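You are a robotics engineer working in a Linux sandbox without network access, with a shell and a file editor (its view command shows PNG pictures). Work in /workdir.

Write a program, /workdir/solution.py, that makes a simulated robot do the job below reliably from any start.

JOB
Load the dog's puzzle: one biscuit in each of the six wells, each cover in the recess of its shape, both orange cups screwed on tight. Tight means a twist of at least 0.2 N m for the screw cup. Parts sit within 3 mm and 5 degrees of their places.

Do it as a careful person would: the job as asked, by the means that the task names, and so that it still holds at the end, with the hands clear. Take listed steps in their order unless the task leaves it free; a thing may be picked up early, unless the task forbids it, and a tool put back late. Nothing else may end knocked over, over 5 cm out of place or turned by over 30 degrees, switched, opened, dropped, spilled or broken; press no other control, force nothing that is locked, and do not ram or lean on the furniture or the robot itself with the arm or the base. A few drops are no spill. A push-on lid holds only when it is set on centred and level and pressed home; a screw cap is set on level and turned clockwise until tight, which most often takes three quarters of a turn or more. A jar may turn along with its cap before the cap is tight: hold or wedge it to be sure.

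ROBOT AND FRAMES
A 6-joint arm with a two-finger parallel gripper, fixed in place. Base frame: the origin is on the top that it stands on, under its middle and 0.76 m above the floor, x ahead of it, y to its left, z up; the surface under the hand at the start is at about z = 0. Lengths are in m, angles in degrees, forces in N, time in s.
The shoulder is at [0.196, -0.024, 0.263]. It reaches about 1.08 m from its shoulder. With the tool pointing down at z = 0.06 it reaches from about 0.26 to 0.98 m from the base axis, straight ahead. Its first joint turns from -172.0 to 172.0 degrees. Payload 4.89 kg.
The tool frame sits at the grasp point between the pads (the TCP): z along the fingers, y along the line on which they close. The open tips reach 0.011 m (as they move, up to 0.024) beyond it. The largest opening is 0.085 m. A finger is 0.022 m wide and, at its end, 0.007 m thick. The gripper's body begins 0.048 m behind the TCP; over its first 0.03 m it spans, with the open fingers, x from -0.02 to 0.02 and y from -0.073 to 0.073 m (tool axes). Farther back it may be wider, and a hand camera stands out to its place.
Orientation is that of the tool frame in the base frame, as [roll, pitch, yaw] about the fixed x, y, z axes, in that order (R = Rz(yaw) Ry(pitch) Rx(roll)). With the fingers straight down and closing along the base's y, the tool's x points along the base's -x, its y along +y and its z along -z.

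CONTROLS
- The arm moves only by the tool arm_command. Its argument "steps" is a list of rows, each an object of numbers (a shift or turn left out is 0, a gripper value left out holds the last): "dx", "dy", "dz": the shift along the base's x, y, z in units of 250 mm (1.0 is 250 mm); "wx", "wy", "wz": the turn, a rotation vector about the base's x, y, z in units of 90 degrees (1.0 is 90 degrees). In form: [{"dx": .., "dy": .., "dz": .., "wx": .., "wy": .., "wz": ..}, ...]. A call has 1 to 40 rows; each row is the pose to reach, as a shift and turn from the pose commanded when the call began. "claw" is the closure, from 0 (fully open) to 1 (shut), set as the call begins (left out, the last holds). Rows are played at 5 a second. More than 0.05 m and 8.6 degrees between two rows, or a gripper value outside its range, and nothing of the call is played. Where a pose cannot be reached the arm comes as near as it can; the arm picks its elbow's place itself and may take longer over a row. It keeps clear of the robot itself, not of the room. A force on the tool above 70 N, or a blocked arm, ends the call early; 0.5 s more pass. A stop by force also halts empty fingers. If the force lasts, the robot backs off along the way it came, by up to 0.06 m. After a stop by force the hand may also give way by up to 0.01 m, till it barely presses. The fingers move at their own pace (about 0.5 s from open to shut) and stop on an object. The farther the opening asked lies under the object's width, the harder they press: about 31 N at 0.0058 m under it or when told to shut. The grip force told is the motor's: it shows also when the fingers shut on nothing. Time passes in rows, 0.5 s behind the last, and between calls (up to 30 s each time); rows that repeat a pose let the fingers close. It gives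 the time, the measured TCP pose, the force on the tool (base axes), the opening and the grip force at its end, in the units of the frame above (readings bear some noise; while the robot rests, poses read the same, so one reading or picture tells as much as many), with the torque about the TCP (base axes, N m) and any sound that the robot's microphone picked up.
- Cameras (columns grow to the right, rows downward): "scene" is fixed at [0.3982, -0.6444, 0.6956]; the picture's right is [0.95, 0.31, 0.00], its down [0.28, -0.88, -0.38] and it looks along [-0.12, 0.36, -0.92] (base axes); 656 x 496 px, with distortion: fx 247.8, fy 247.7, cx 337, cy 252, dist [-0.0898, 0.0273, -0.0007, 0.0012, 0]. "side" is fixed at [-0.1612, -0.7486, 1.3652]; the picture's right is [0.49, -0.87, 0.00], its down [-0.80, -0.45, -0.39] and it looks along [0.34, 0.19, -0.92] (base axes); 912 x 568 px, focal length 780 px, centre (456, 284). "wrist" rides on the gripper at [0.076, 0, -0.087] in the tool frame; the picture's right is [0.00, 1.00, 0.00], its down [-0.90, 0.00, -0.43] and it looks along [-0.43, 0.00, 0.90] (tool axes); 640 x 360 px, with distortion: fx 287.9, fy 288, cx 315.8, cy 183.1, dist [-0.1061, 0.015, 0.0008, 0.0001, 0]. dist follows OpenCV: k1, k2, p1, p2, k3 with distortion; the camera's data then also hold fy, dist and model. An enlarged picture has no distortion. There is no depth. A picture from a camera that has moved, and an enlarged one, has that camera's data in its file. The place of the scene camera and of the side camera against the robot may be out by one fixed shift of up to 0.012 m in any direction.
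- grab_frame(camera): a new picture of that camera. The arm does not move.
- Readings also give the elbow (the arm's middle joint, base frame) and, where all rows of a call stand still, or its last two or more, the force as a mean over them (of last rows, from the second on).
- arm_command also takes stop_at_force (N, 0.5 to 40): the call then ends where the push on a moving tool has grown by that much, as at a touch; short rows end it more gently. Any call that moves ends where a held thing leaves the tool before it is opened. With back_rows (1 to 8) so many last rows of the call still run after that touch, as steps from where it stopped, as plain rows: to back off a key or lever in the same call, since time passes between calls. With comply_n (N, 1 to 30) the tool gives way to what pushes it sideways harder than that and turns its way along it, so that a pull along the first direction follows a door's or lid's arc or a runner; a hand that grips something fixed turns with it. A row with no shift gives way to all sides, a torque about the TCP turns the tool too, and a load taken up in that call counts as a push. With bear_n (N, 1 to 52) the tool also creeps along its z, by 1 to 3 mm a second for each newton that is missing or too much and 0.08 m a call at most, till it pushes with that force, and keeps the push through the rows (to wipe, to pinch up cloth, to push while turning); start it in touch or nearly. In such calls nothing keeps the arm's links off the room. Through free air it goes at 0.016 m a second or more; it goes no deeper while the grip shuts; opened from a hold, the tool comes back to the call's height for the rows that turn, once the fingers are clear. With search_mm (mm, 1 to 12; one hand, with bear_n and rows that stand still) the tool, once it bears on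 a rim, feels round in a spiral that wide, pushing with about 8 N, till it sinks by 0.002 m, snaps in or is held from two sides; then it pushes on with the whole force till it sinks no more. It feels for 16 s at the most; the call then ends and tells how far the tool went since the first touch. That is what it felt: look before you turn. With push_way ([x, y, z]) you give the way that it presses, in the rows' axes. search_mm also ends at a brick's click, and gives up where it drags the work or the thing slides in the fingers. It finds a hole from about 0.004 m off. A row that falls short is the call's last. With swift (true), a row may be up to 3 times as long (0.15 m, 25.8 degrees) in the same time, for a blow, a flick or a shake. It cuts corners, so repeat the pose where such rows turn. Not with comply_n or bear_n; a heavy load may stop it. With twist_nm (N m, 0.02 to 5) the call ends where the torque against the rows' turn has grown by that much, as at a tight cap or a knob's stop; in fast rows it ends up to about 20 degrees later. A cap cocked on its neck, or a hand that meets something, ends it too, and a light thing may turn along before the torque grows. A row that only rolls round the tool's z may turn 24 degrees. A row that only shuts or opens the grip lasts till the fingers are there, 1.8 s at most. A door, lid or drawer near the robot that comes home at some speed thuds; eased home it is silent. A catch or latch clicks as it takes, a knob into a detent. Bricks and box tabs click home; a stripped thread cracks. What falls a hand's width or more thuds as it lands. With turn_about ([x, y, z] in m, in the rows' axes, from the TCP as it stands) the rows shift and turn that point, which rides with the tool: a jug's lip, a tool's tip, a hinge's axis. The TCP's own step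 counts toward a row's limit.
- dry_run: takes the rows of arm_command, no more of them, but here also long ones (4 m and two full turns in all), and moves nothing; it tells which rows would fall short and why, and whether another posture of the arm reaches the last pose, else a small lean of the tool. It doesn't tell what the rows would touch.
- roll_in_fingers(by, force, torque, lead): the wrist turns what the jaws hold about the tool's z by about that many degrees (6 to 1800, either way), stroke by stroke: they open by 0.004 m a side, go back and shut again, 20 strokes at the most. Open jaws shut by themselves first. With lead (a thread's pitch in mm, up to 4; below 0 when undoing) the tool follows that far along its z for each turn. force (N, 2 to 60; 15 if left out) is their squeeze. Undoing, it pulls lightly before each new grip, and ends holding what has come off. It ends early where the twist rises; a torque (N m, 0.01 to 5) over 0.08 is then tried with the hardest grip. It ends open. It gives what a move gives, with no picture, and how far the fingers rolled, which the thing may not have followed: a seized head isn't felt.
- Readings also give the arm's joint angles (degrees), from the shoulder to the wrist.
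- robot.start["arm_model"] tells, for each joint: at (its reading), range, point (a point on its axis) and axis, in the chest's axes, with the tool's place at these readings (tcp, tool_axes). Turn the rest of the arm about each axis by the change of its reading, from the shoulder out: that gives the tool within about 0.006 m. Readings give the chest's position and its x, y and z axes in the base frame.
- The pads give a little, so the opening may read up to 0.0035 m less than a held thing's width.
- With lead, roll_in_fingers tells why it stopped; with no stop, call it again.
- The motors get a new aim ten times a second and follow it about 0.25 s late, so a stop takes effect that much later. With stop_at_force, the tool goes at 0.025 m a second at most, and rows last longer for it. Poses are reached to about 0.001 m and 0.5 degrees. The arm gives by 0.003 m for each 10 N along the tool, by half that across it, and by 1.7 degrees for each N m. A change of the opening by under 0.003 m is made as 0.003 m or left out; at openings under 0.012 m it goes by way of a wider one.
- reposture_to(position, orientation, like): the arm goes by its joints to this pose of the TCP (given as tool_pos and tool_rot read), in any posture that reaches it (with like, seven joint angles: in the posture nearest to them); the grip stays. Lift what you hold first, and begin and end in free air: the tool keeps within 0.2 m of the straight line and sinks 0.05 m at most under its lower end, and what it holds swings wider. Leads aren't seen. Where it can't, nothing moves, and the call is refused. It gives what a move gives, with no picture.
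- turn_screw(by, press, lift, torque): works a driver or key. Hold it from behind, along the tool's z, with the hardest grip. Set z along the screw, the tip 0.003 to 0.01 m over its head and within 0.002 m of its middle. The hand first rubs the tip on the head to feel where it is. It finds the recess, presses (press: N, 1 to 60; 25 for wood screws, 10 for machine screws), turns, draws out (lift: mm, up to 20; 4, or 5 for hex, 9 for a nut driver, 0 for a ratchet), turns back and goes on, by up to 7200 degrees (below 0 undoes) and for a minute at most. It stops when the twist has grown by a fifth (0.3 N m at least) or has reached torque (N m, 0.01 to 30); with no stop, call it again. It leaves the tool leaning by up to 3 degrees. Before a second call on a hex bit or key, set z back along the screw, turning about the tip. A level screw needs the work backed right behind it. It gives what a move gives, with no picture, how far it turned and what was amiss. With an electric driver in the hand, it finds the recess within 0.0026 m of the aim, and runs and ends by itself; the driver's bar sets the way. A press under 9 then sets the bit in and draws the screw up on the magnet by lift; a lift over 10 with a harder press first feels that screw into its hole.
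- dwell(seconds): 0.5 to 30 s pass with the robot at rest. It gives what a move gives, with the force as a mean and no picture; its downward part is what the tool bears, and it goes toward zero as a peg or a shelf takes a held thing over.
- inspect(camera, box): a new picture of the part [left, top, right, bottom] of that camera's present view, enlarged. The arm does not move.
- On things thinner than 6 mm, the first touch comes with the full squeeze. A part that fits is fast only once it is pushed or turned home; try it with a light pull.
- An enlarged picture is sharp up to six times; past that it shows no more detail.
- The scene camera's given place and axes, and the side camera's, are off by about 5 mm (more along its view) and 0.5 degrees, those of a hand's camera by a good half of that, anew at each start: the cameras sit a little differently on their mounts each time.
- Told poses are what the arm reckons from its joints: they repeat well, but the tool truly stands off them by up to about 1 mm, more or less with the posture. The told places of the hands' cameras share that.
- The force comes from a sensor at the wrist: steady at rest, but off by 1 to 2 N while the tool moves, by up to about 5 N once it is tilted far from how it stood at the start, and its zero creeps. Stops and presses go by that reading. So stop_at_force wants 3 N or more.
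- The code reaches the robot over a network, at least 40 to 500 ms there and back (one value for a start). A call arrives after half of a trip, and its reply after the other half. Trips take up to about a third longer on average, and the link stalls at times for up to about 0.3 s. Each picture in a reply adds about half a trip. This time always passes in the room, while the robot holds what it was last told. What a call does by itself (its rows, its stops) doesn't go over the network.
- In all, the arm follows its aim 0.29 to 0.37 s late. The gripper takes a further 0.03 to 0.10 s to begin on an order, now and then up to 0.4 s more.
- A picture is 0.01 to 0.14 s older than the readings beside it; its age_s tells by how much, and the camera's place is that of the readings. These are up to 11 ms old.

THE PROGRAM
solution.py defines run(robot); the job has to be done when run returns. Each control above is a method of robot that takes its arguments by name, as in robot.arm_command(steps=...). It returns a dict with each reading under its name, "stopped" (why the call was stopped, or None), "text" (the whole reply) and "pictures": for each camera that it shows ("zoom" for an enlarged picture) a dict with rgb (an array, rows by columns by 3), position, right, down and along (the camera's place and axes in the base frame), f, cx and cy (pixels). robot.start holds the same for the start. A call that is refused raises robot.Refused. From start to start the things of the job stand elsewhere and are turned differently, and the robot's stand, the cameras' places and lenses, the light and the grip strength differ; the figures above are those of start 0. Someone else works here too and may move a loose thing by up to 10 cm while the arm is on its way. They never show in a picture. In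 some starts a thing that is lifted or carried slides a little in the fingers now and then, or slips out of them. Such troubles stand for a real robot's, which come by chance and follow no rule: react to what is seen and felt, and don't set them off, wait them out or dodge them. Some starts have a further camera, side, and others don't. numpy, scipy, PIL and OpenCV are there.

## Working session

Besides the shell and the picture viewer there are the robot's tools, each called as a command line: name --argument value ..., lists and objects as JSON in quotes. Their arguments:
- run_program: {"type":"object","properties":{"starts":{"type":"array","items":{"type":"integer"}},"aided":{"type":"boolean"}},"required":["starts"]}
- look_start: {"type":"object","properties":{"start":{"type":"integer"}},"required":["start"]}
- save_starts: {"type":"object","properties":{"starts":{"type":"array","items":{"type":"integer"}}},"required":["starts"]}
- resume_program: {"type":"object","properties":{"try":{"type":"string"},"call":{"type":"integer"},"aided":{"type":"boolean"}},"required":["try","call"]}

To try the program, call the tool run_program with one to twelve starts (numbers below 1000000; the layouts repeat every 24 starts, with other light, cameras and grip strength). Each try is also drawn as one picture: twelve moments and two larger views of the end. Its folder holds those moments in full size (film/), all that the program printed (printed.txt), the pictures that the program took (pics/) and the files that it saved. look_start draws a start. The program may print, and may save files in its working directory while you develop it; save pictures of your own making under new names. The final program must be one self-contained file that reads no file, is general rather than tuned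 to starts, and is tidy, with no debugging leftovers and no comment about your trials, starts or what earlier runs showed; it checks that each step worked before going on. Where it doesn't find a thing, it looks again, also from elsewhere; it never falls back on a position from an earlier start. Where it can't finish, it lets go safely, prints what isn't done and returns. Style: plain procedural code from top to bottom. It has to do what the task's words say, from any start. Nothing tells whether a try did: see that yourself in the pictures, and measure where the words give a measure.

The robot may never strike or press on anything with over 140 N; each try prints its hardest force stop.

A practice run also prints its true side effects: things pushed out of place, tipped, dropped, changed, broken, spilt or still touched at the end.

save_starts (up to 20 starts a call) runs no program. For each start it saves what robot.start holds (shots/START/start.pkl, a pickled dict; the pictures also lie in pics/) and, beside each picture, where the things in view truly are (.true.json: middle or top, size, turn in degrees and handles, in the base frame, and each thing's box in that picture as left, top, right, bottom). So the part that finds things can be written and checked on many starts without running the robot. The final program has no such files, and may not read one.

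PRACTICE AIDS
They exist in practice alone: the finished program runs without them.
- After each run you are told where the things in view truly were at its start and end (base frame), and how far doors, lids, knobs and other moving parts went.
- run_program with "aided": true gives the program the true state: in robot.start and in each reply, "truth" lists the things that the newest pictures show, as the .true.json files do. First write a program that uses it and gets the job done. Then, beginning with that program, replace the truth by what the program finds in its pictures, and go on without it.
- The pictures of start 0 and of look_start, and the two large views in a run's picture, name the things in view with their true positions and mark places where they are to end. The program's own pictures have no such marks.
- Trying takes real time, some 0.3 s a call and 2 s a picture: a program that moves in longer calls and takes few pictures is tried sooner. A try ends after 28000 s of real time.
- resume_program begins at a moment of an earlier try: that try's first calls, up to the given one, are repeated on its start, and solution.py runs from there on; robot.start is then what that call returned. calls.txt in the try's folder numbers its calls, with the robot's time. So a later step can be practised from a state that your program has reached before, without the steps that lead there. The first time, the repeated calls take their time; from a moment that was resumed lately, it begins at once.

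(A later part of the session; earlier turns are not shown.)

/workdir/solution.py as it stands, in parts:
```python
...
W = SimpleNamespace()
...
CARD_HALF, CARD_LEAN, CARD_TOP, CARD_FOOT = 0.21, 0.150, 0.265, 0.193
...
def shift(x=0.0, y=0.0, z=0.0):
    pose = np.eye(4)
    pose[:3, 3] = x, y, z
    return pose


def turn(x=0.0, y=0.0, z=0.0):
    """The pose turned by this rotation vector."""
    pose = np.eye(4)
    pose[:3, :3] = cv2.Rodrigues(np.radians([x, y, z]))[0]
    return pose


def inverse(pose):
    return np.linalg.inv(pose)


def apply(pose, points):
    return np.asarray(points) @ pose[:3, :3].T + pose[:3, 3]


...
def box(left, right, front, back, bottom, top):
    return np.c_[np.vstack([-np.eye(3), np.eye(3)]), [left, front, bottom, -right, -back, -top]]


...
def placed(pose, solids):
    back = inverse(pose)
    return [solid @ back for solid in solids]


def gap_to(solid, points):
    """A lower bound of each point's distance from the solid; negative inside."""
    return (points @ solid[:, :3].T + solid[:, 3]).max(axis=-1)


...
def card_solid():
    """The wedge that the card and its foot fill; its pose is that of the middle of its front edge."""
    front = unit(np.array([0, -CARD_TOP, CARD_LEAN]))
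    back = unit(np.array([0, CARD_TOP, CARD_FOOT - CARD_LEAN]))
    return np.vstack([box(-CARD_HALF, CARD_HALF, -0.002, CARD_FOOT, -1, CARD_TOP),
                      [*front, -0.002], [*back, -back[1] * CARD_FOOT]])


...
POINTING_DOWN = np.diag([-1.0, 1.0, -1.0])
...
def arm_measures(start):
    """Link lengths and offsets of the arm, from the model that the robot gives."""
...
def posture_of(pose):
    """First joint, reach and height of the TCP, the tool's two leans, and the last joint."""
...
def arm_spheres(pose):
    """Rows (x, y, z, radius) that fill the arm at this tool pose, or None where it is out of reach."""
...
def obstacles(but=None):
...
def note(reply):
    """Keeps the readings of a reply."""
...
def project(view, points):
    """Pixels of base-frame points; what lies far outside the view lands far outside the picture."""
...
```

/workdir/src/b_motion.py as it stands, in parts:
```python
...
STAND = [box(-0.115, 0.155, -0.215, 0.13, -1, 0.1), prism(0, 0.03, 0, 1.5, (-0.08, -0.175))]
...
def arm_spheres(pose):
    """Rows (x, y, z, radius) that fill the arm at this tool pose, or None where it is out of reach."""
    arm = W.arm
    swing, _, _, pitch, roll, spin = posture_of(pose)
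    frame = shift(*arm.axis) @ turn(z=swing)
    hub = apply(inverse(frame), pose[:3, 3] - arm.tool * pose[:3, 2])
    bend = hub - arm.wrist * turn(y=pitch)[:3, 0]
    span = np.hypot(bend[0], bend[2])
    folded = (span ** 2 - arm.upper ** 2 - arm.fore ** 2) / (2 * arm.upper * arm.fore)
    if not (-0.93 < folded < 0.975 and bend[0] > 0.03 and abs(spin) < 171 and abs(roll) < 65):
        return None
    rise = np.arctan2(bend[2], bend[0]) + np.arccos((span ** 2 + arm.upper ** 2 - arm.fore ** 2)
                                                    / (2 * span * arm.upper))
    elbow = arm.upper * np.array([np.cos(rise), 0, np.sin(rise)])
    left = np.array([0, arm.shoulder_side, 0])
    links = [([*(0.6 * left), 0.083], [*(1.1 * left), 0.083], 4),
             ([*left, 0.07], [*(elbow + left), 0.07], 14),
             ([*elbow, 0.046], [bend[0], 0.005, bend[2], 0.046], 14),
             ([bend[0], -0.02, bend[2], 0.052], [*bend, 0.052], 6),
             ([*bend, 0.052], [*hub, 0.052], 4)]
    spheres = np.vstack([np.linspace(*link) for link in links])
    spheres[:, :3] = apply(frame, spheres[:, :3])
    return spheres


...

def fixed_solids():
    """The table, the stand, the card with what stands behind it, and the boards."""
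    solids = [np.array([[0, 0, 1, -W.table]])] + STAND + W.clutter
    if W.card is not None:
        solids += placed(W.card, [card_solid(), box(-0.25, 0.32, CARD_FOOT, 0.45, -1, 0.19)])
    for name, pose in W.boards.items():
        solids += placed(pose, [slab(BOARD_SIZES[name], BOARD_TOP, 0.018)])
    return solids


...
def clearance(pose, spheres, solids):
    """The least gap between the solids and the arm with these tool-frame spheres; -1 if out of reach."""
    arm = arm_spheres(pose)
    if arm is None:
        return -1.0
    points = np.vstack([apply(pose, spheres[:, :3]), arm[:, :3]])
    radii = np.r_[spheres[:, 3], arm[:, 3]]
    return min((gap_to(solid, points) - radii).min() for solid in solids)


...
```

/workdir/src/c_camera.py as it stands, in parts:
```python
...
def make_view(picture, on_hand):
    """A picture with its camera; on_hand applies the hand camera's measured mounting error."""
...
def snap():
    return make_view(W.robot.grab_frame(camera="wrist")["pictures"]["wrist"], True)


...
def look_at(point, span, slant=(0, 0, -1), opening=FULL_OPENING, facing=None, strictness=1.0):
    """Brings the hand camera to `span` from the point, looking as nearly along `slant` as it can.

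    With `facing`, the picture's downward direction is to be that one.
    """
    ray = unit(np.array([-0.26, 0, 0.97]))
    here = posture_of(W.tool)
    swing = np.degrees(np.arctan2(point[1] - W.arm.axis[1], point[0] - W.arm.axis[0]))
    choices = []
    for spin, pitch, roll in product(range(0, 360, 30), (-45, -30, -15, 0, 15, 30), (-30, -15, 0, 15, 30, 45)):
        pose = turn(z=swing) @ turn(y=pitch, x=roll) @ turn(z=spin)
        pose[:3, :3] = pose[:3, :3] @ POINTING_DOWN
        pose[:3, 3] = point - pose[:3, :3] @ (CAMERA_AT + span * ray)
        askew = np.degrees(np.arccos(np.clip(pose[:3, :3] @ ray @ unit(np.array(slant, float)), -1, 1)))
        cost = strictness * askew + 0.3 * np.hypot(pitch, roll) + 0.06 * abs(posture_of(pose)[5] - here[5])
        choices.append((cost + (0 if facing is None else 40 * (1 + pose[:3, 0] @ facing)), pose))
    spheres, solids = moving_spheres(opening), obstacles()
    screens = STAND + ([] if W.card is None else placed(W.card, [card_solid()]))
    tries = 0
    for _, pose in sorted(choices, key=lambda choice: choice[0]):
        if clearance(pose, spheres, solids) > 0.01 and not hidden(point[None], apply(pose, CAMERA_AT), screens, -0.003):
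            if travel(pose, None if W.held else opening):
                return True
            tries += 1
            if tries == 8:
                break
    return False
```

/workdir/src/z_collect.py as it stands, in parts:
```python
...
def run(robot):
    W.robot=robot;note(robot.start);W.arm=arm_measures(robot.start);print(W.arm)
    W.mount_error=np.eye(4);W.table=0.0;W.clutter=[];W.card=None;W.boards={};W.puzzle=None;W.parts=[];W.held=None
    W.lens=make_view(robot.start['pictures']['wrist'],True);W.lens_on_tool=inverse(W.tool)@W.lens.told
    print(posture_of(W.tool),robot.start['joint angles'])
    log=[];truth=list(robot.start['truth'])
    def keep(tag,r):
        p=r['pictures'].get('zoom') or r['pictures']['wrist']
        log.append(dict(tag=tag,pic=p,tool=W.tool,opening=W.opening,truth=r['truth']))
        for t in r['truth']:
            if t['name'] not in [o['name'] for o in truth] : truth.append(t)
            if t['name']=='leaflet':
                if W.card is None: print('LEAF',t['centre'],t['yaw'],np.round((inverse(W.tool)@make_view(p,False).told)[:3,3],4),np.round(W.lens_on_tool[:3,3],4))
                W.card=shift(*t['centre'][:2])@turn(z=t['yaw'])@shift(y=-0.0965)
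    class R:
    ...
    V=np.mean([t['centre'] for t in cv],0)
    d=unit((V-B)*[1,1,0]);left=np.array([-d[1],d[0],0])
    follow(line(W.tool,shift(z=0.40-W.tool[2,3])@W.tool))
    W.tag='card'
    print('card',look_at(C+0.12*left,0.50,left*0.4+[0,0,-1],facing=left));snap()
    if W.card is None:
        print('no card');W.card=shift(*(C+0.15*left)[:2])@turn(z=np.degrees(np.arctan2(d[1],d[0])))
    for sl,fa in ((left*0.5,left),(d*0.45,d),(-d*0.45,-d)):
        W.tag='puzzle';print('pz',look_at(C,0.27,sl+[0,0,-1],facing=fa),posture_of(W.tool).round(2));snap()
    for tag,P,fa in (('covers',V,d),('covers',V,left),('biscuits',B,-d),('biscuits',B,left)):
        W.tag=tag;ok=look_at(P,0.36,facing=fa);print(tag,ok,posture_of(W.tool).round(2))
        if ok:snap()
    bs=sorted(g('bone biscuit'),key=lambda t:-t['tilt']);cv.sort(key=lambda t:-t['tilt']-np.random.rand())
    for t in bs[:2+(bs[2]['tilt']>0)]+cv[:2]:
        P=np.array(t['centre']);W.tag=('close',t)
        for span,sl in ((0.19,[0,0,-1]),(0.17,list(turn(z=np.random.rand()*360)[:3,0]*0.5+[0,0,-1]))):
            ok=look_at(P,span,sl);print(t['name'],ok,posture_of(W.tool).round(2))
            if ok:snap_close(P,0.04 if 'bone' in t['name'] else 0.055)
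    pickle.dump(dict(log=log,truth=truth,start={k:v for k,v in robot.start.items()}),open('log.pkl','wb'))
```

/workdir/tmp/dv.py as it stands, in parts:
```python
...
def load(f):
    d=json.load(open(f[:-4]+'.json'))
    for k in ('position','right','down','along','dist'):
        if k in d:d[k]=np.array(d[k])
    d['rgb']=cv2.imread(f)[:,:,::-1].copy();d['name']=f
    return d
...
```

View /workdir/runs/009_start33/film.png

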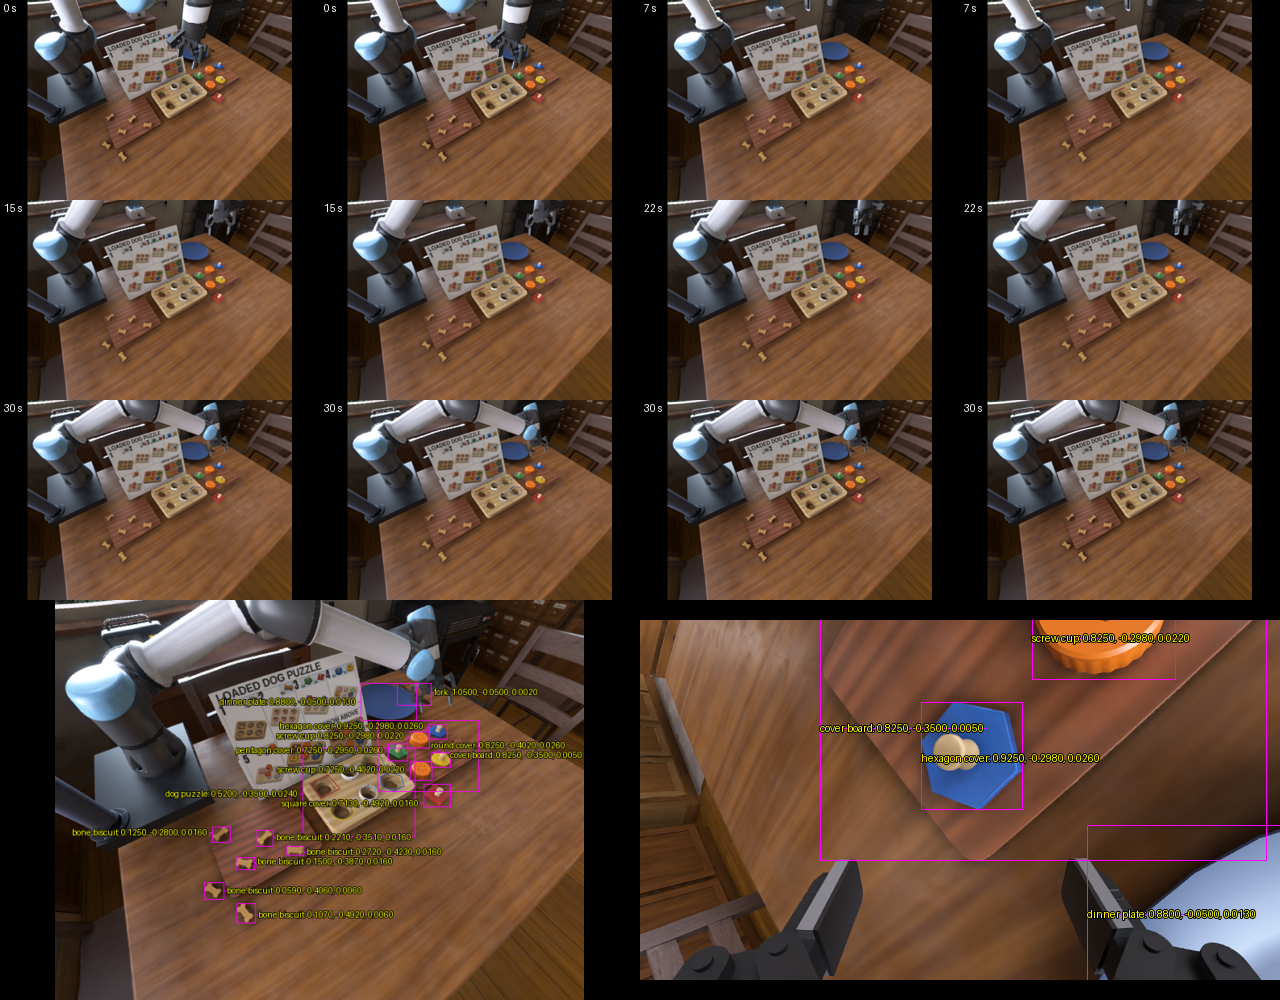

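```bash
cd /workdir && cat > tmp/d1.py <<'E'
import sys,pickle;sys.path.insert(0,'/workdir')
from solution import *
L=pickle.load(open('runs/009_start33/log.pkl','rb'))
st=L['start'];note(st);W.arm=arm_measures(st)
W.mount_error=np.eye(4);W.table=0.0;W.clutter=[];W.card=None;W.boards={};W.puzzle=None;W.parts=[];W.held=None
W.tool=L['log'][0]['tool']
W.card=shift(.466,-.13)@shift(y=-0.0965);W.puzzle=shift(.52,-.35)
print([t for t in L['truth'] if t['name']=='leaflet'])
pose=shift(.52,-.35,.2);pose[:3,:3]=POINTING_DOWN
print(posture_of(pose))
a=arm_spheres(pose)
for s in obstacles():
    g=gap_to(s,a[:,:3])-a[:,3];print(g.min().round(3),g.argmin(),a[g.argmin()].round(3))
E
python tmp/d1.py; cat runs/009_start33/calls.txt | head -30
```

```text
[{'name': 'leaflet', 'centre': [0.466, -0.13, 0.133], 'size': [0.42, 0.193, 0.265], 'yaw': 0.0, 'tilt': 0, 'foot_top_z': [0.0, 0.265]}]
[-50.67717232   0.56225273   0.2          0.          -0.
 -50.67717232]
0.18 0 [0.124 0.052 0.263 0.083]
0.08 0 [0.124 0.052 0.263 0.083]
0.161 18 [ 0.148 -0.108  0.665  0.046]
0.049 0 [0.124 0.052 0.263 0.083]
-0.01 2 [0.16  0.082 0.263 0.083]
0.288 8 [0.194 0.054 0.387 0.07 ]
0.342 32 [ 0.337 -0.37   0.442  0.052]
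0.342 32 [ 0.337 -0.37   0.442  0.052]
1 2.3 s arm_command
2 2.5 s dry_run
3 6.7 s arm_command
4 7.0 s grab_frame
5 7.5 s grab_frame
6 8.1 s grab_frame
7 8.7 s grab_frame
8 9.1 s dry_run
9 15.4 s arm_command
10 15.6 s grab_frame
11 16.0 s dry_run
12 19.2 s arm_command
13 19.4 s grab_frame
14 22.1 s dry_run
15 24.8 s arm_command
16 25.1 s inspect
17 25.4 s dry_run
18 29.6 s arm_command
19 29.8 s inspect
```

```bash
cd /workdir && python - <<'E'
import re
p='src/b_motion.py';s=open(p).read()
s=s.replace('''    """Rows (x, y, z, radius) that fill the arm at this tool pose, or None where it is out of reach."""''','''    """Rows (x, y, z, radius) that fill the upper arm and the forearm, or None where the pose is out of reach."""''')
s=s.replace('''    spheres[:, :3] = apply(frame, spheres[:, :3])
    return spheres
''','''    spheres[:, :3] = apply(frame, spheres[:, :3])
    return spheres[:18], spheres[18:]
''')
s=s.replace('''    points = np.vstack([apply(pose, spheres[:, :3]), arm[:, :3]])
    radii = np.r_[spheres[:, 3], arm[:, 3]]
    return min((gap_to(solid, points) - radii).min() for solid in solids)
''','''    upper, fore = arm
    points, radii = np.vstack([apply(pose, spheres[:, :3]), fore[:, :3]]), np.r_[spheres[:, 3], fore[:, 3]]
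    gaps = [(gap_to(solid, points) - radii).min() for solid in solids]
    return min(gaps + [(gap_to(solid, upper[:, :3]) - upper[:, 3]).min() + 0.01 for solid in card_solids()])
''')
s=s.replace('''def fixed_solids():''','''def card_solids():
    return [] if W.card is None else placed(W.card, [card_solid()])


def fixed_solids():''')
s=s.replace('''[np.array([[0, 0, 1, -W.table]])] + STAND + W.clutter
    if W.card is not None:
        solids += placed(W.card, [card_solid(), box(''','''[np.array([[0, 0, 1, -W.table]])] + STAND + W.clutter + card_solids()
    if W.card is not None:
        solids += placed(W.card, [box(''')
open(p,'w').write(s)
p='src/c_camera.py';s=open(p).read()
s=s.replace("STAND + ([] if W.card is None else placed(W.card, [card_solid()]))","STAND + card_solids()")
open(p,'w').write(s)
p='src/z_collect.py';s=open(p).read()
s=s.replace("print(W.arm)","pass").replace("    print(posture_of(W.tool),robot.start['joint angles'])\n","")
s=s.replace("print('pz',look_at(C,0.27,sl+[0,0,-1],facing=fa),posture_of(W.tool).round(2));snap()","print('pz',look_at(C,0.27,sl+[0,0,-1],facing=fa),end=' ');snap()")
s=s.replace("print(tag,ok,posture_of(W.tool).round(2))","print(tag,ok,end=' ')").replace("print(t['name'],ok,posture_of(W.tool).round(2))","print(t['name'][:4],ok,end=' ')")
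s=s.replace("                if W.card is None: print('LEAF',t['centre'],t['yaw'],np.round((inverse(W.tool)@make_view(p,False).told)[:3,3],4),np.round(W.lens_on_tool[:3,3],4))\n","")
open(p,'w').write(s)
E
cat src/a_*.py src/b_*.py src/c_*.py src/z_collect.py > solution.py; python -c "import solution"
```

```text
(no output)
```

run_program --starts '[33,37]' --aided true

```text
start 33: the program ran to its end; ended at 86 s after 60 calls; force stops 0; side effects: none; picture: runs/010_start33/film.png
truly, at the start (base frame, m): dog puzzle middle [0.52, -0.35, 0.024], turned 0.0 degrees; bone biscuit middle [0.059, -0.406, 0.006], turned 120.0 degrees; bone biscuit middle [0.15, -0.387, 0.016], turned -41.0 degrees; bone biscuit middle [0.272, -0.423, 0.016], turned 147.0 degrees; bone biscuit middle [0.125, -0.28, 0.016], turned 18.0 degrees; bone biscuit middle [0.107, -0.492, 0.006], turned 103.0 degrees; bone biscuit middle [0.221, -0.351, 0.016], turned 18.0 degrees; square cover middle [0.713, -0.492, 0.016], turned 9.0 degrees; pentagon cover middle [0.725, -0.295, 0.026], turned 0.0 degrees; round cover middle [0.825, -0.402, 0.026], turned 0.0 degrees; hexagon cover middle [0.925, -0.298, 0.026], turned 0.0 degrees; screw cup middle [0.725, -0.402, 0.022], turned 0.0 degrees; screw cup middle [0.825, -0.298, 0.022], turned 0.0 degrees; leaflet middle [0.466, -0.13, 0.133], turned 0.0 degrees; biscuit board middle [0.215, -0.35, 0.005], turned 0.0 degrees; cover board middle [0.825, -0.35, 0.005], turned 0.0 degrees
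truly, at the end (base frame, m): dog puzzle middle [0.52, -0.35, 0.024], turned 0.0 degrees; bone biscuit middle [0.059, -0.406, 0.006], turned 120.0 degrees; bone biscuit middle [0.15, -0.387, 0.016], turned -41.0 degrees; bone biscuit middle [0.272, -0.423, 0.016], turned 147.0 degrees; bone biscuit middle [0.125, -0.28, 0.016], turned 18.0 degrees; bone biscuit middle [0.107, -0.492, 0.006], turned 103.0 degrees; bone biscuit middle [0.221, -0.351, 0.016], turned 18.0 degrees; square cover middle [0.713, -0.492, 0.016], turned 9.0 degrees; pentagon cover middle [0.725, -0.295, 0.026], turned 0.0 degrees; round cover middle [0.825, -0.402, 0.026], turned 0.0 degrees; hexagon cover middle [0.925, -0.298, 0.026], turned 0.0 degrees; screw cup middle [0.725, -0.402, 0.022], turned 0.0 degrees; screw cup middle [0.825, -0.298, 0.022], turned 0.0 degrees; cover board middle [0.825, -0.35, 0.005], turned 0.0 degrees; dinner plate middle [0.88, -0.05, 0.013], turned 90.0 degrees; leaflet middle [0.466, -0.13, 0.133], turned 0.0 degrees
card True
pz True pz True pz True covers True covers True biscuits False biscuits True bone True bone True bone True bone True scre True scre True pent True pent True

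start 37: the program ran to its end; ended at 64 s after 38 calls; force stops 0; side effects: none; picture: runs/010_start37/film.png
truly, at the start (base frame, m): dog puzzle middle [0.495, -0.441, 0.024], turned 78.0 degrees; bone biscuit middle [0.05, -0.314, 0.006], turned 32.0 degrees; bone biscuit middle [0.155, -0.316, 0.016], turned -31.0 degrees; bone biscuit middle [0.259, -0.455, 0.014], turned 41.0 degrees; bone biscuit middle [0.096, -0.4, 0.016], turned -15.0 degrees; bone biscuit middle [0.041, -0.412, 0.006], turned 99.0 degrees; bone biscuit middle [0.338, -0.394, 0.016], turned -87.0 degrees; square cover middle [0.859, -0.224, 0.021], turned 87.0 degrees; pentagon cover middle [0.687, -0.296, 0.026], turned -179.0 degrees; round cover middle [0.825, -0.402, 0.026], turned 0.0 degrees; hexagon cover middle [0.925, -0.298, 0.026], turned 0.0 degrees; screw cup middle [0.754, -0.492, 0.012], turned 62.0 degrees; screw cup middle [0.767, -0.278, 0.022], turned 173.0 degrees; leaflet middle [0.402, -0.106, 0.133], turned -7.0 degrees; pepper mill middle [0.527, 0.071, 0.09], turned 100.0 degrees; biscuit board middle [0.215, -0.35, 0.005], turned 0.0 degrees
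truly, at the end (base frame, m): dog puzzle middle [0.495, -0.441, 0.024], turned 78.0 degrees; bone biscuit middle [0.05, -0.314, 0.006], turned 32.0 degrees; bone biscuit middle [0.155, -0.316, 0.016], turned -31.0 degrees; bone biscuit middle [0.259, -0.455, 0.014], turned 41.0 degrees; bone biscuit middle [0.096, -0.4, 0.016], turned -15.0 degrees; bone biscuit middle [0.041, -0.412, 0.006], turned 99.0 degrees; bone biscuit middle [0.338, -0.394, 0.016], turned -87.0 degrees; square cover middle [0.859, -0.224, 0.021], turned 87.0 degrees; pentagon cover middle [0.687, -0.296, 0.026], turned -179.0 degrees; round cover middle [0.825, -0.402, 0.026], turned 0.0 degrees; hexagon cover middle [0.925, -0.298, 0.026], turned 0.0 degrees; screw cup middle [0.754, -0.492, 0.012], turned 62.0 degrees; screw cup middle [0.767, -0.278, 0.022], turned 173.0 degrees; cover board middle [0.825, -0.35, 0.005], turned 0.0 degrees; dinner plate middle [0.88, -0.05, 0.013], turned 90.0 degrees; fork middle [1.05, -0.05, 0.002], turned 180.0 degrees
card True
pz True pz True pz True covers True covers True biscuits True biscuits True bone False bone False bone False bone False squa True squa True roun True roun True
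```

run_program --starts '[24,25,26,27,28,30,34,36,44,46,47]' --aided true

```text
start 24: the program ran to its end; ended at 77 s after 49 calls; force stops 0; side effects: none; picture: runs/011_start24/film.png
truly, at the start (base frame, m): dog puzzle middle [0.329, -0.508, 0.024], turned -85.0 degrees; bone biscuit middle [0.331, -0.182, 0.016], turned 133.0 degrees; bone biscuit middle [0.204, -0.285, 0.006], turned -162.0 degrees; bone biscuit middle [0.41, -0.092, 0.016], turned -1.0 degrees; bone biscuit middle [0.229, -0.089, 0.011], turned -92.0 degrees; bone biscuit middle [0.232, -0.166, 0.015], turned 57.0 degrees; bone biscuit middle [0.285, -0.239, 0.016], turned 74.0 degrees; square cover middle [0.298, -0.925, 0.026], turned -90.0 degrees; pentagon cover middle [0.323, -0.714, 0.026], turned -8.0 degrees; round cover middle [0.319, -0.802, 0.026], turned -172.0 degrees; hexagon cover middle [0.402, -0.925, 0.026], turned -90.0 degrees; screw cup middle [0.208, -0.767, 0.012], turned -128.0 degrees; screw cup middle [0.402, -0.825, 0.022], turned -90.0 degrees
truly, at the end (base frame, m): dog puzzle middle [0.329, -0.508, 0.024], turned -85.0 degrees; bone biscuit middle [0.331, -0.182, 0.016], turned 133.0 degrees; bone biscuit middle [0.204, -0.285, 0.006], turned -162.0 degrees; bone biscuit middle [0.41, -0.092, 0.016], turned -1.0 degrees; bone biscuit middle [0.229, -0.089, 0.011], turned -92.0 degrees; bone biscuit middle [0.232, -0.166, 0.015], turned 57.0 degrees; bone biscuit middle [0.285, -0.239, 0.016], turned 74.0 degrees; square cover middle [0.298, -0.925, 0.026], turned -90.0 degrees; pentagon cover middle [0.323, -0.714, 0.026], turned -8.0 degrees; round cover middle [0.319, -0.802, 0.026], turned -172.0 degrees; hexagon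 cover middle [0.402, -0.925, 0.026], turned -90.0 degrees; screw cup middle [0.208, -0.767, 0.012], turned -128.0 degrees; screw cup middle [0.402, -0.825, 0.022], turned -90.0 degrees; cover board middle [0.35, -0.825, 0.005], turned -90.0 degrees; dinner plate middle [0.65, -0.88, 0.013], turned 0.0 degrees; fork middle [0.65, -1.05, 0.002], turned 90.0 degrees
card True
pz True pz True pz True covers True covers True biscuits True biscuits True bone True bone True bone True bone True scre True scre True hexa True hexa True

start 25: the program ran to its end; ended at 83 s after 53 calls; force stops 0; side effects: none; picture: runs/011_start25/film.png
truly, at the start (base frame, m): dog puzzle middle [0.513, -0.367, 0.024], turned 1.0 degrees; bone biscuit middle [0.11, -0.329, 0.016], turned 96.0 degrees; bone biscuit middle [0.117, -0.415, 0.016], turned 132.0 degrees; bone biscuit middle [0.326, -0.491, 0.006], turned -80.0 degrees; bone biscuit middle [0.187, -0.464, 0.012], turned 114.0 degrees; bone biscuit middle [0.165, -0.307, 0.016], turned -40.0 degrees; bone biscuit middle [0.27, -0.493, 0.006], turned 21.0 degrees; square cover middle [0.925, -0.402, 0.026], turned 0.0 degrees; pentagon cover middle [0.737, -0.305, 0.026], turned -44.0 degrees; round cover middle [0.825, -0.402, 0.026], turned 0.0 degrees; hexagon cover middle [0.925, -0.298, 0.026], turned 0.0 degrees; screw cup middle [0.732, -0.45, 0.022], turned 137.0 degrees; screw cup middle [0.825, -0.298, 0.022], turned 0.0 degrees; biscuit board middle [0.215, -0.35, 0.005], turned 0.0 degrees
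truly, at the end (base frame, m): dog puzzle middle [0.513, -0.367, 0.024], turned 1.0 degrees; bone biscuit middle [0.11, -0.329, 0.016], turned 96.0 degrees; bone biscuit middle [0.117, -0.415, 0.016], turned 132.0 degrees; bone biscuit middle [0.326, -0.491, 0.006], turned -80.0 degrees; bone biscuit middle [0.187, -0.464, 0.012], turned 114.0 degrees; bone biscuit middle [0.165, -0.307, 0.016], turned -40.0 degrees; bone biscuit middle [0.27, -0.493, 0.006], turned 21.0 degrees; square cover middle [0.925, -0.402, 0.026], turned 0.0 degrees; pentagon cover middle [0.737, -0.305, 0.026], turned -44.0 degrees; round cover middle [0.825, -0.402, 0.026], turned 0.0 degrees; hexagon cover middle [0.925, -0.298, 0.026], turned 0.0 degrees; screw cup middle [0.732, -0.45, 0.022], turned 137.0 degrees; screw cup middle [0.825, -0.298, 0.022], turned 0.0 degrees; cover board middle [0.825, -0.35, 0.005], turned 0.0 degrees; leaflet middle [0.492, -0.104, 0.133], turned -5.0 degrees; dinner plate middle [0.88, -0.05, 0.013], turned 90.0 degrees
card True
pz True pz True pz True covers True covers True biscuits False biscuits True bone True bone True bone True bone True hexa True hexa True scre True scre True

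start 26: the program ran to its end; ended at 100 s after 49 calls; force stops 0; side effects: none; picture: runs/011_start26/film.png
truly, at the start (base frame, m): dog puzzle middle [0.58, -0.35, 0.024], turned 180.0 degrees; bone biscuit middle [0.8, -0.238, 0.011], turned 12.0 degrees; bone biscuit middle [0.751, -0.341, 0.012], turned 105.0 degrees; bone biscuit middle [0.874, -0.253, 0.016], turned 92.0 degrees; bone biscuit middle [0.934, -0.295, 0.016], turned 4.0 degrees; bone biscuit middle [1.05, -0.241, 0.006], turned 157.0 degrees; bone biscuit middle [0.896, -0.363, 0.016], turned 169.0 degrees; square cover middle [0.175, -0.298, 0.026], turned 180.0 degrees; pentagon cover middle [0.365, -0.437, 0.026], turned 95.0 degrees; round cover middle [0.333, -0.206, 0.016], turned 98.0 degrees; hexagon cover middle [0.175, -0.402, 0.026], turned 180.0 degrees; screw cup middle [0.375, -0.298, 0.022], turned 180.0 degrees; screw cup middle [0.216, -0.474, 0.018], turned -2.0 degrees; cover board middle [0.275, -0.35, 0.005], turned 180.0 degrees
truly, at the end (base frame, m): dog puzzle middle [0.58, -0.35, 0.024], turned 180.0 degrees; bone biscuit middle [0.8, -0.238, 0.011], turned 12.0 degrees; bone biscuit middle [0.751, -0.341, 0.012], turned 105.0 degrees; bone biscuit middle [0.874, -0.253, 0.016], turned 92.0 degrees; bone biscuit middle [0.934, -0.295, 0.016], turned 4.0 degrees; bone biscuit middle [1.05, -0.241, 0.006], turned 157.0 degrees; bone biscuit middle [0.896, -0.363, 0.016], turned 169.0 degrees; square cover middle [0.175, -0.298, 0.026], turned 180.0 degrees; pentagon cover middle [0.365, -0.437, 0.026], turned 95.0 degrees; round cover middle [0.333, -0.206, 0.016], turned 98.0 degrees; hexagon cover middle [0.175, -0.402, 0.026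], turned 180.0 degrees; screw cup middle [0.375, -0.298, 0.022], turned 180.0 degrees; screw cup middle [0.216, -0.474, 0.018], turned -2.0 degrees; cover board middle [0.275, -0.35, 0.005], turned 180.0 degrees; dinner plate middle [0.22, -0.65, 0.013], turned -90.0 degrees; pillar candle middle [0.399, -0.756, 0.047], turned -178.0 degrees
card True
pz True pz True pz True covers True covers True biscuits True biscuits True bone True bone True bone True bone True scre True scre True pent True pent True

start 27: the program ran to its end; ended at 87 s after 51 calls; force stops 0; side effects: none; picture: runs/011_start27/film.png
truly, at the start (base frame, m): dog puzzle middle [0.369, 0.074, 0.024], turned 141.0 degrees; bone biscuit middle [0.118, 0.168, 0.006], turned -57.0 degrees; bone biscuit middle [0.09, 0.41, 0.012], turned -43.0 degrees; bone biscuit middle [0.175, 0.376, 0.016], turned -35.0 degrees; bone biscuit middle [0.052, 0.311, 0.016], turned -6.0 degrees; bone biscuit middle [0.136, 0.323, 0.016], turned 160.0 degrees; bone biscuit middle [0.002, 0.35, 0.006], turned -87.0 degrees; square cover middle [0.476, -0.185, 0.016], turned 130.0 degrees; pentagon cover middle [0.633, 0.001, 0.026], turned -39.0 degrees; round cover middle [0.587, -0.129, 0.026], turned -146.0 degrees; hexagon cover middle [0.726, -0.158, 0.026], turned -45.0 degrees; screw cup middle [0.511, -0.09, 0.022], turned -45.0 degrees; screw cup middle [0.655, -0.087, 0.022], turned -45.0 degrees; cover board middle [0.619, -0.124, 0.005], turned -45.0 degrees
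truly, at the end (base frame, m): dog puzzle middle [0.369, 0.074, 0.024], turned 141.0 degrees; bone biscuit middle [0.118, 0.168, 0.006], turned -57.0 degrees; bone biscuit middle [0.09, 0.41, 0.012], turned -43.0 degrees; bone biscuit middle [0.175, 0.376, 0.016], turned -35.0 degrees; bone biscuit middle [0.052, 0.311, 0.016], turned -6.0 degrees; bone biscuit middle [0.136, 0.323, 0.016], turned 160.0 degrees; bone biscuit middle [0.002, 0.35, 0.006], turned -87.0 degrees; square cover middle [0.476, -0.185, 0.016], turned 130.0 degrees; pentagon cover middle [0.633, 0.001, 0.026], turned -39.0 degrees; round cover middle [0.587, -0.129, 0.026], turned -146.0 degrees; hexagon cover middle [0.726, -0.158, 0.026], turned -45.0 degrees; screw cup middle [0.511, -0.09, 0.022], turned -45.0 degrees; screw cup middle [0.655, -0.087, 0.022], turned -45.0 degrees; cover board middle [0.619, -0.124, 0.005], turned -45.0 degrees; dinner plate middle [0.87, 0.049, 0.013], turned 45.0 degrees; fork middle [0.99, -0.071, 0.002], turned 135.0 degrees
card True
pz True pz True pz True covers True covers True biscuits True biscuits True bone True bone True bone True bone True hexa True hexa True pent True pent True

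start 28: the program ran to its end; ended at 57 s after 31 calls; force stops 0; side effects: none; picture: runs/011_start28/film.png
truly, at the start (base frame, m): dog puzzle middle [0.51, -0.354, 0.024], turned -179.0 degrees; bone biscuit middle [0.042, -0.255, 0.006], turned 115.0 degrees; bone biscuit middle [0.312, -0.361, 0.016], turned -52.0 degrees; bone biscuit middle [0.252, -0.233, 0.016], turned -169.0 degrees; bone biscuit middle [0.316, -0.3, 0.016], turned 103.0 degrees; bone biscuit middle [0.162, -0.361, 0.015], turned -66.0 degrees; bone biscuit middle [0.107, -0.348, 0.016], turned -133.0 degrees; square cover middle [0.925, -0.302, 0.026], turned 0.0 degrees; pentagon cover middle [0.766, -0.397, 0.016], turned -174.0 degrees; round cover middle [0.825, -0.302, 0.026], turned 0.0 degrees; hexagon cover middle [0.925, -0.198, 0.026], turned 0.0 degrees; screw cup middle [0.705, -0.289, 0.022], turned 23.0 degrees; screw cup middle [0.766, -0.174, 0.022], turned -149.0 degrees; pillar candle middle [0.609, 0.18, 0.067], turned 2.0 degrees; pepper mill middle [0.524, 0.183, 0.09], turned 100.0 degrees; pillar candle middle [0.696, 0.177, 0.047], turned -1.0 degrees
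truly, at the end (base frame, m): dog puzzle middle [0.51, -0.354, 0.024], turned -179.0 degrees; bone biscuit middle [0.042, -0.255, 0.006], turned 115.0 degrees; bone biscuit middle [0.312, -0.361, 0.016], turned -52.0 degrees; bone biscuit middle [0.252, -0.233, 0.016], turned -169.0 degrees; bone biscuit middle [0.316, -0.3, 0.016], turned 103.0 degrees; bone biscuit middle [0.162, -0.361, 0.015], turned -66.0 degrees; bone biscuit middle [0.107, -0.348, 0.016], turned -133.0 degrees; square cover middle [0.925, -0.302, 0.026], turned 0.0 degrees; pentagon cover middle [0.766, -0.397, 0.016], turned -174.0 degrees; round cover middle [0.825, -0.302, 0.026], turned 0.0 degrees; hexagon cover middle [0.925, -0.198, 0.026], turned 0.0 degrees; screw cup middle [0.705, -0.289, 0.022], turned 23.0 degrees; screw cup middle [0.766, -0.174, 0.022], turned -149.0 degrees; cover board middle [0.825, -0.25, 0.005], turned 0.0 degrees; dinner plate middle [0.88, 0.05, 0.013], turned 90.0 degrees; fork middle [1.05, 0.05, 0.002], turned 180.0 degrees
card True
pz True pz True pz True covers True covers True biscuits False biscuits True bone False bone False bone False bone False pent True pent True squa True squa False

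start 30: the program ran to its end; ended at 68 s after 45 calls; force stops 0; side effects: none; picture: runs/011_start30/film.png
truly, at the start (base frame, m): dog puzzle middle [0.58, 0.156, 0.024], turned 45.0 degrees; bone biscuit middle [0.297, -0.106, 0.016], turned 91.0 degrees; bone biscuit middle [0.445, -0.115, 0.016], turned -27.0 degrees; bone biscuit middle [0.285, -0.174, 0.012], turned 52.0 degrees; bone biscuit middle [0.501, -0.109, 0.006], turned 134.0 degrees; bone biscuit middle [0.351, -0.158, 0.016], turned 85.0 degrees; bone biscuit middle [0.539, -0.071, 0.006], turned 16.0 degrees; square cover middle [0.709, 0.469, 0.021], turned -43.0 degrees; pentagon cover middle [0.645, 0.384, 0.023], turned -44.0 degrees; round cover middle [0.847, 0.212, 0.016], turned 69.0 degrees; hexagon cover middle [0.829, 0.479, 0.026], turned 45.0 degrees; screw cup middle [0.813, 0.311, 0.022], turned -5.0 degrees; screw cup middle [0.759, 0.408, 0.022], turned 45.0 degrees; leaflet middle [0.379, 0.281, 0.133], turned 44.0 degrees; pepper mill middle [0.272, 0.463, 0.09], turned 145.0 degrees; pillar candle middle [0.334, 0.525, 0.067], turned 45.0 degrees
truly, at the end (base frame, m): dog puzzle middle [0.58, 0.156, 0.024], turned 45.0 degrees; bone biscuit middle [0.297, -0.106, 0.016], turned 91.0 degrees; bone biscuit middle [0.445, -0.115, 0.016], turned -27.0 degrees; bone biscuit middle [0.285, -0.174, 0.012], turned 52.0 degrees; bone biscuit middle [0.501, -0.109, 0.006], turned 134.0 degrees; bone biscuit middle [0.351, -0.158, 0.016], turned 85.0 degrees; bone biscuit middle [0.539, -0.071, 0.006], turned 16.0 degrees; square cover middle [0.709, 0.469, 0.021], turned -43.0 degrees; pentagon cover middle [0.645, 0.384, 0.023], turned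 -44.0 degrees; round cover middle [0.847, 0.212, 0.016], turned 69.0 degrees; hexagon cover middle [0.829, 0.479, 0.026], turned 45.0 degrees; screw cup middle [0.813, 0.311, 0.022], turned -5.0 degrees; screw cup middle [0.759, 0.408, 0.022], turned 45.0 degrees; dinner plate middle [0.622, 0.622, 0.013], turned 135.0 degrees; cover board middle [0.795, 0.371, 0.005], turned 45.0 degrees; fork middle [0.742, 0.742, 0.002], turned -135.0 degrees
card True
pz True pz True pz True covers True covers True biscuits False biscuits True bone False bone False bone True bone True pent True pent True squa True squa True

start 34: the program ran to its end; ended at 47 s after 31 calls; force stops 0; side effects: none; picture: runs/011_start34/film.png
truly, at the start (base frame, m): dog puzzle middle [0.47, -0.3, 0.024], turned 0.0 degrees; bone biscuit middle [0.085, -0.439, 0.011], turned -178.0 degrees; bone biscuit middle [0.137, -0.271, 0.016], turned 123.0 degrees; bone biscuit middle [0.17, -0.352, 0.016], turned -48.0 degrees; bone biscuit middle [-0.004, -0.389, 0.006], turned 77.0 degrees; bone biscuit middle [0.0, -0.319, 0.006], turned -106.0 degrees; bone biscuit middle [0.253, -0.329, 0.016], turned 48.0 degrees; square cover middle [0.875, -0.352, 0.026], turned 0.0 degrees; pentagon cover middle [0.675, -0.245, 0.026], turned 0.0 degrees; round cover middle [0.675, -0.327, 0.026], turned 21.0 degrees; hexagon cover middle [0.875, -0.248, 0.026], turned 0.0 degrees; screw cup middle [0.691, -0.432, 0.017], turned 48.0 degrees; screw cup middle [0.775, -0.248, 0.022], turned 0.0 degrees; pillar candle middle [0.558, 0.135, 0.067], turned 0.0 degrees; pepper mill middle [0.476, 0.133, 0.09], turned 102.0 degrees; pillar candle middle [0.646, 0.133, 0.047],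 turned 10.0 degrees
truly, at the end (base frame, m): dog puzzle middle [0.47, -0.3, 0.024], turned 0.0 degrees; bone biscuit middle [0.085, -0.439, 0.011], turned -178.0 degrees; bone biscuit middle [0.137, -0.271, 0.016], turned 123.0 degrees; bone biscuit middle [0.17, -0.352, 0.016], turned -48.0 degrees; bone biscuit middle [-0.004, -0.389, 0.006], turned 77.0 degrees; bone biscuit middle [0.0, -0.319, 0.006], turned -106.0 degrees; bone biscuit middle [0.253, -0.329, 0.016], turned 48.0 degrees; square cover middle [0.875, -0.352, 0.026], turned 0.0 degrees; pentagon cover middle [0.675, -0.245, 0.026], turned 0.0 degrees; round cover middle [0.675, -0.327, 0.026], turned 21.0 degrees; hexagon cover middle [0.875, -0.248, 0.026], turned 0.0 degrees; screw cup middle [0.691, -0.432, 0.017], turned 48.0 degrees; screw cup middle [0.775, -0.248, 0.022], turned 0.0 degrees; cover board middle [0.775, -0.3, 0.005], turned 0.0 degrees; dinner plate middle [0.83, 0.0, 0.013], turned 90.0 degrees; leaflet middle [0.409, -0.048, 0.133], turned -2.0 degrees
card True
pz True pz True pz True covers True covers True biscuits False biscuits False bone False bone False bone False bone False scre True scre True pent True pent True

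start 36: the program ran to its end; ended at 69 s after 48 calls; force stops 0; side effects: none; picture: runs/011_start36/film.png
truly, at the start (base frame, m): dog puzzle middle [0.47, -0.35, 0.024], turned 0.0 degrees; bone biscuit middle [-0.008, -0.317, 0.006], turned -119.0 degrees; bone biscuit middle [0.303, -0.321, 0.006], turned -87.0 degrees; bone biscuit middle [0.294, -0.452, 0.013], turned 109.0 degrees; bone biscuit middle [0.081, -0.35, 0.016], turned 136.0 degrees; bone biscuit middle [0.184, -0.458, 0.011], turned 180.0 degrees; bone biscuit middle [0.083, -0.463, 0.012], turned 114.0 degrees; square cover middle [0.875, -0.402, 0.026], turned 0.0 degrees; pentagon cover middle [0.675, -0.295, 0.026], turned 0.0 degrees; round cover middle [0.775, -0.402, 0.026], turned 0.0 degrees; hexagon cover middle [0.875, -0.298, 0.026], turned 0.0 degrees; screw cup middle [0.712, -0.478, 0.017], turned -91.0 degrees; screw cup middle [0.775, -0.298, 0.022], turned 0.0 degrees; pillar candle middle [0.558, 0.085, 0.067], turned 0.0 degrees; pepper mill middle [0.47, 0.085, 0.09], turned 100.0 degrees; pillar candle middle [0.651, 0.092, 0.047], turned 5.0 degrees
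truly, at the end (base frame, m): dog puzzle middle [0.47, -0.35, 0.024], turned 0.0 degrees; bone biscuit middle [-0.008, -0.317, 0.006], turned -119.0 degrees; bone biscuit middle [0.303, -0.321, 0.006], turned -87.0 degrees; bone biscuit middle [0.294, -0.452, 0.013], turned 109.0 degrees; bone biscuit middle [0.081, -0.35, 0.016], turned 136.0 degrees; bone biscuit middle [0.184, -0.458, 0.011], turned 180.0 degrees; bone biscuit middle [0.083, -0.463, 0.012], turned 114.0 degrees; square cover middle [0.875, -0.402, 0.026], turned 0.0 degrees; pentagon cover middle [0.675, -0.295, 0.026], turned 0.0 degrees; round cover middle [0.775, -0.402, 0.026], turned 0.0 degrees; hexagon cover middle [0.875, -0.298, 0.026], turned 0.0 degrees; screw cup middle [0.712, -0.478, 0.017], turned -91.0 degrees; screw cup middle [0.775, -0.298, 0.022], turned 0.0 degrees; cover board middle [0.775, -0.35, 0.005], turned 0.0 degrees; dinner plate middle [0.83, -0.05, 0.013], turned 90.0 degrees; leaflet middle [0.423, -0.079, 0.133], turned 3.0 degrees
card True
pz True pz True pz True covers True covers True biscuits True biscuits True bone False bone False bone True bone True bone False bone False scre True scre True pent True pent True

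start 44: the program ran to its end; ended at 98 s after 61 calls; force stops 0; side effects: none; picture: runs/011_start44/film.png
truly, at the start (base frame, m): dog puzzle middle [0.52, -0.35, 0.024], turned 0.0 degrees; bone biscuit middle [0.098, -0.335, 0.016], turned -26.0 degrees; bone biscuit middle [0.089, -0.498, 0.006], turned -49.0 degrees; bone biscuit middle [0.282, -0.345, 0.016], turned 7.0 degrees; bone biscuit middle [0.113, -0.278, 0.016], turned -99.0 degrees; bone biscuit middle [0.075, -0.412, 0.006], turned -92.0 degrees; bone biscuit middle [0.352, -0.497, 0.006], turned -101.0 degrees; square cover middle [0.925, -0.402, 0.026], turned 0.0 degrees; pentagon cover middle [0.708, -0.25, 0.026], turned -98.0 degrees; round cover middle [0.811, -0.448, 0.026], turned -171.0 degrees; hexagon cover middle [0.925, -0.298, 0.026], turned 0.0 degrees; screw cup middle [0.717, -0.384, 0.022], turned 60.0 degrees; screw cup middle [0.72, -0.492, 0.012], turned 110.0 degrees; leaflet middle [0.522, -0.083, 0.133], turned 0.0 degrees; pepper mill middle [0.524, 0.086, 0.09], turned 104.0 degrees; biscuit board middle [0.215, -0.35, 0.005], turned 0.0 degrees
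truly, at the end (base frame, m): dog puzzle middle [0.52, -0.35, 0.024], turned 0.0 degrees; bone biscuit middle [0.098, -0.335, 0.016], turned -26.0 degrees; bone biscuit middle [0.089, -0.498, 0.006], turned -49.0 degrees; bone biscuit middle [0.282, -0.345, 0.016], turned 7.0 degrees; bone biscuit middle [0.113, -0.278, 0.016], turned -99.0 degrees; bone biscuit middle [0.075, -0.412, 0.006], turned -92.0 degrees; bone biscuit middle [0.352, -0.497, 0.006], turned -101.0 degrees; square cover middle [0.925, -0.402, 0.026], turned 0.0 degrees; pentagon cover middle [0.708, -0.25, 0.026], turned -98.0 degrees; round cover middle [0.811, -0.448, 0.026], turned -171.0 degrees; hexagon cover middle [0.925, -0.298, 0.026], turned 0.0 degrees; screw cup middle [0.717, -0.384, 0.022], turned 60.0 degrees; screw cup middle [0.72, -0.492, 0.012], turned 110.0 degrees; cover board middle [0.825, -0.35, 0.005], turned 0.0 degrees; dinner plate middle [0.88, -0.05, 0.013], turned 90.0 degrees; leaflet middle [0.522, -0.083, 0.133], turned 0.0 degrees
card True
pz True pz True pz True covers True covers True biscuits False biscuits True bone True bone True bone True bone True scre True scre True scre True scre True

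start 46: the program ran to its end; ended at 118 s after 68 calls; force stops 0; side effects: none; picture: runs/011_start46/film.png
truly, at the start (base frame, m): dog puzzle middle [0.615, 0.12, 0.024], turned 45.0 degrees; bone biscuit middle [0.427, -0.051, 0.016], turned -101.0 degrees; bone biscuit middle [0.442, -0.216, 0.012], turned -69.0 degrees; bone biscuit middle [0.535, -0.039, 0.011], turned -49.0 degrees; bone biscuit middle [0.378, -0.149, 0.016], turned -53.0 degrees; bone biscuit middle [0.355, -0.293, 0.006], turned -66.0 degrees; bone biscuit middle [0.34, -0.233, 0.012], turned 61.0 degrees; square cover middle [0.938, 0.37, 0.026], turned 45.0 degrees; pentagon cover middle [0.691, 0.353, 0.025], turned -99.0 degrees; round cover middle [0.83, 0.307, 0.026], turned -126.0 degrees; hexagon cover middle [0.865, 0.443, 0.026], turned 45.0 degrees; screw cup middle [0.91, 0.229, 0.017], turned -64.0 degrees; screw cup middle [0.786, 0.233, 0.022], turned 122.0 degrees; biscuit board middle [0.4, -0.095, 0.005], turned 45.0 degrees
truly, at the end (base frame, m): dog puzzle middle [0.615, 0.12, 0.024], turned 45.0 degrees; bone biscuit middle [0.427, -0.051, 0.016], turned -101.0 degrees; bone biscuit middle [0.442, -0.216, 0.012], turned -69.0 degrees; bone biscuit middle [0.535, -0.039, 0.011], turned -49.0 degrees; bone biscuit middle [0.378, -0.149, 0.016], turned -53.0 degrees; bone biscuit middle [0.355, -0.293, 0.006], turned -66.0 degrees; bone biscuit middle [0.34, -0.233, 0.012], turned 61.0 degrees; square cover middle [0.938, 0.37, 0.026], turned 45.0 degrees; pentagon cover middle [0.691, 0.353, 0.025], turned -99.0 degrees; round cover middle [0.83, 0.307, 0.026], turned -126.0 degrees; hexagon cover middle [0.865, 0.443, 0.026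], turned 45.0 degrees; screw cup middle [0.91, 0.229, 0.017], turned -64.0 degrees; screw cup middle [0.786, 0.233, 0.022], turned 122.0 degrees; cover board middle [0.831, 0.336, 0.005], turned 45.0 degrees
card True
pz True pz True pz True covers True covers True biscuits False biscuits True bone True bone True bone True bone True bone True bone True pent True pent True scre True scre True

start 47: the program ran to its end; ended at 58 s after 38 calls; force stops 0; side effects: none; picture: runs/011_start47/film.png
truly, at the start (base frame, m): dog puzzle middle [0.504, -0.461, 0.024], turned -176.0 degrees; bone biscuit middle [0.174, -0.287, 0.016], turned 151.0 degrees; bone biscuit middle [0.191, -0.458, 0.013], turned 155.0 degrees; bone biscuit middle [0.076, -0.412, 0.011], turned -110.0 degrees; bone biscuit middle [0.095, -0.279, 0.016], turned 71.0 degrees; bone biscuit middle [0.294, -0.335, 0.016], turned 31.0 degrees; bone biscuit middle [0.232, -0.308, 0.016], turned 62.0 degrees; square cover middle [0.925, -0.402, 0.026], turned 0.0 degrees; pentagon cover middle [0.728, -0.348, 0.026], turned 56.0 degrees; round cover middle [0.825, -0.402, 0.026], turned 0.0 degrees; hexagon cover middle [0.925, -0.298, 0.026], turned 0.0 degrees; screw cup middle [0.721, -0.476, 0.017], turned -151.0 degrees; screw cup middle [0.763, -0.25, 0.022], turned 172.0 degrees; leaflet middle [0.448, -0.085, 0.133], turned -6.0 degrees
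truly, at the end (base frame, m): dog puzzle middle [0.504, -0.461, 0.024], turned -176.0 degrees; bone biscuit middle [0.174, -0.287, 0.016], turned 151.0 degrees; bone biscuit middle [0.191, -0.458, 0.013], turned 155.0 degrees; bone biscuit middle [0.076, -0.412, 0.011], turned -110.0 degrees; bone biscuit middle [0.095, -0.279, 0.016], turned 71.0 degrees; bone biscuit middle [0.294, -0.335, 0.016], turned 31.0 degrees; bone biscuit middle [0.232, -0.308, 0.016], turned 62.0 degrees; square cover middle [0.925, -0.402, 0.026], turned 0.0 degrees; pentagon cover middle [0.728, -0.348, 0.026], turned 56.0 degrees; round cover middle [0.825, -0.402, 0.026], turned 0.0 degrees; hexagon cover middle [0.925, -0.298, 0.026], turned 0.0 degrees; screw cup middle [0.721, -0.476, 0.017], turned -151.0 degrees; screw cup middle [0.763, -0.25, 0.022], turned 172.0 degrees; cover board middle [0.825, -0.35, 0.005], turned 0.0 degrees; dinner plate middle [0.88, -0.05, 0.013], turned 90.0 degrees; leaflet middle [0.448, -0.085, 0.133], turned -6.0 degrees
card True
no card
pz True pz True pz True covers True covers True biscuits True biscuits True bone False bone False bone False bone False scre True scre True pent True pent True
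```

```bash
cd /workdir && cat > tmp/ds.py <<'E'
import sys,pickle,glob;sys.path.insert(0,'/workdir')
import numpy as np,cv2
def runs():
    return {int(f.split('start')[1].split('/')[0]):f for f in sorted(glob.glob('/workdir/runs/01[0-2]_start*/log.pkl'))}
def load(s): return pickle.load(open(runs()[s],'rb'))
def mont(ims,nc,sc=1,out='/workdir/tmp/a.png',bgr=False):
    h=max(i.shape[0] for i in ims);w=max(i.shape[1] for i in ims);o=[]
    for i in ims:
        if i.ndim==2:i=np.dstack([i]*3)
        c=np.zeros((h,w,3),np.uint8);c[:i.shape[0],:i.shape[1]]=np.clip(i,0,255)
        o.append(cv2.resize(c,None,fx=sc,fy=sc,interpolation=cv2.INTER_AREA if sc<1 else cv2.INTER_CUBIC))
    while len(o)%nc:o.append(np.zeros_like(o[0]))
    m=np.vstack([np.hstack(o[i:i+nc]) for i in range(0,len(o),nc)])
    cv2.imwrite(out,m if bgr else m[:,:,::-1])
E
cat > tmp/d2.py <<'E'
from ds import *
from solution import *
W.mount_error=np.eye(4);W.tool=np.eye(4);W.opening=.085
ims=[]
for s in (33,37,25,28,34,36,44,30,27):
    L=load(s);e=L['log'][0];v=make_view(e['pic'],False);im=e['pic']['rgb'].copy()
    t=[t for t in L['truth'] if t['name']=='leaflet']
    if t:
        t=t[0];C=shift(*t['centre'][:2])@turn(z=t['yaw'])@shift(y=-0.0965)
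        P=apply(C,[[-.21,0,0],[.21,0,0],[.21,CARD_LEAN,CARD_TOP],[-.21,CARD_LEAN,CARD_TOP],[-.21,.193,0],[.21,.193,0]])
        for p in project(v,P):cv2.circle(im,tuple(int(x) for x in p),4,(255,0,255),1)
    ims.append(im)
mont(ims,3,1)
E
cd tmp && python d2.py
```

```text
(no output)
```

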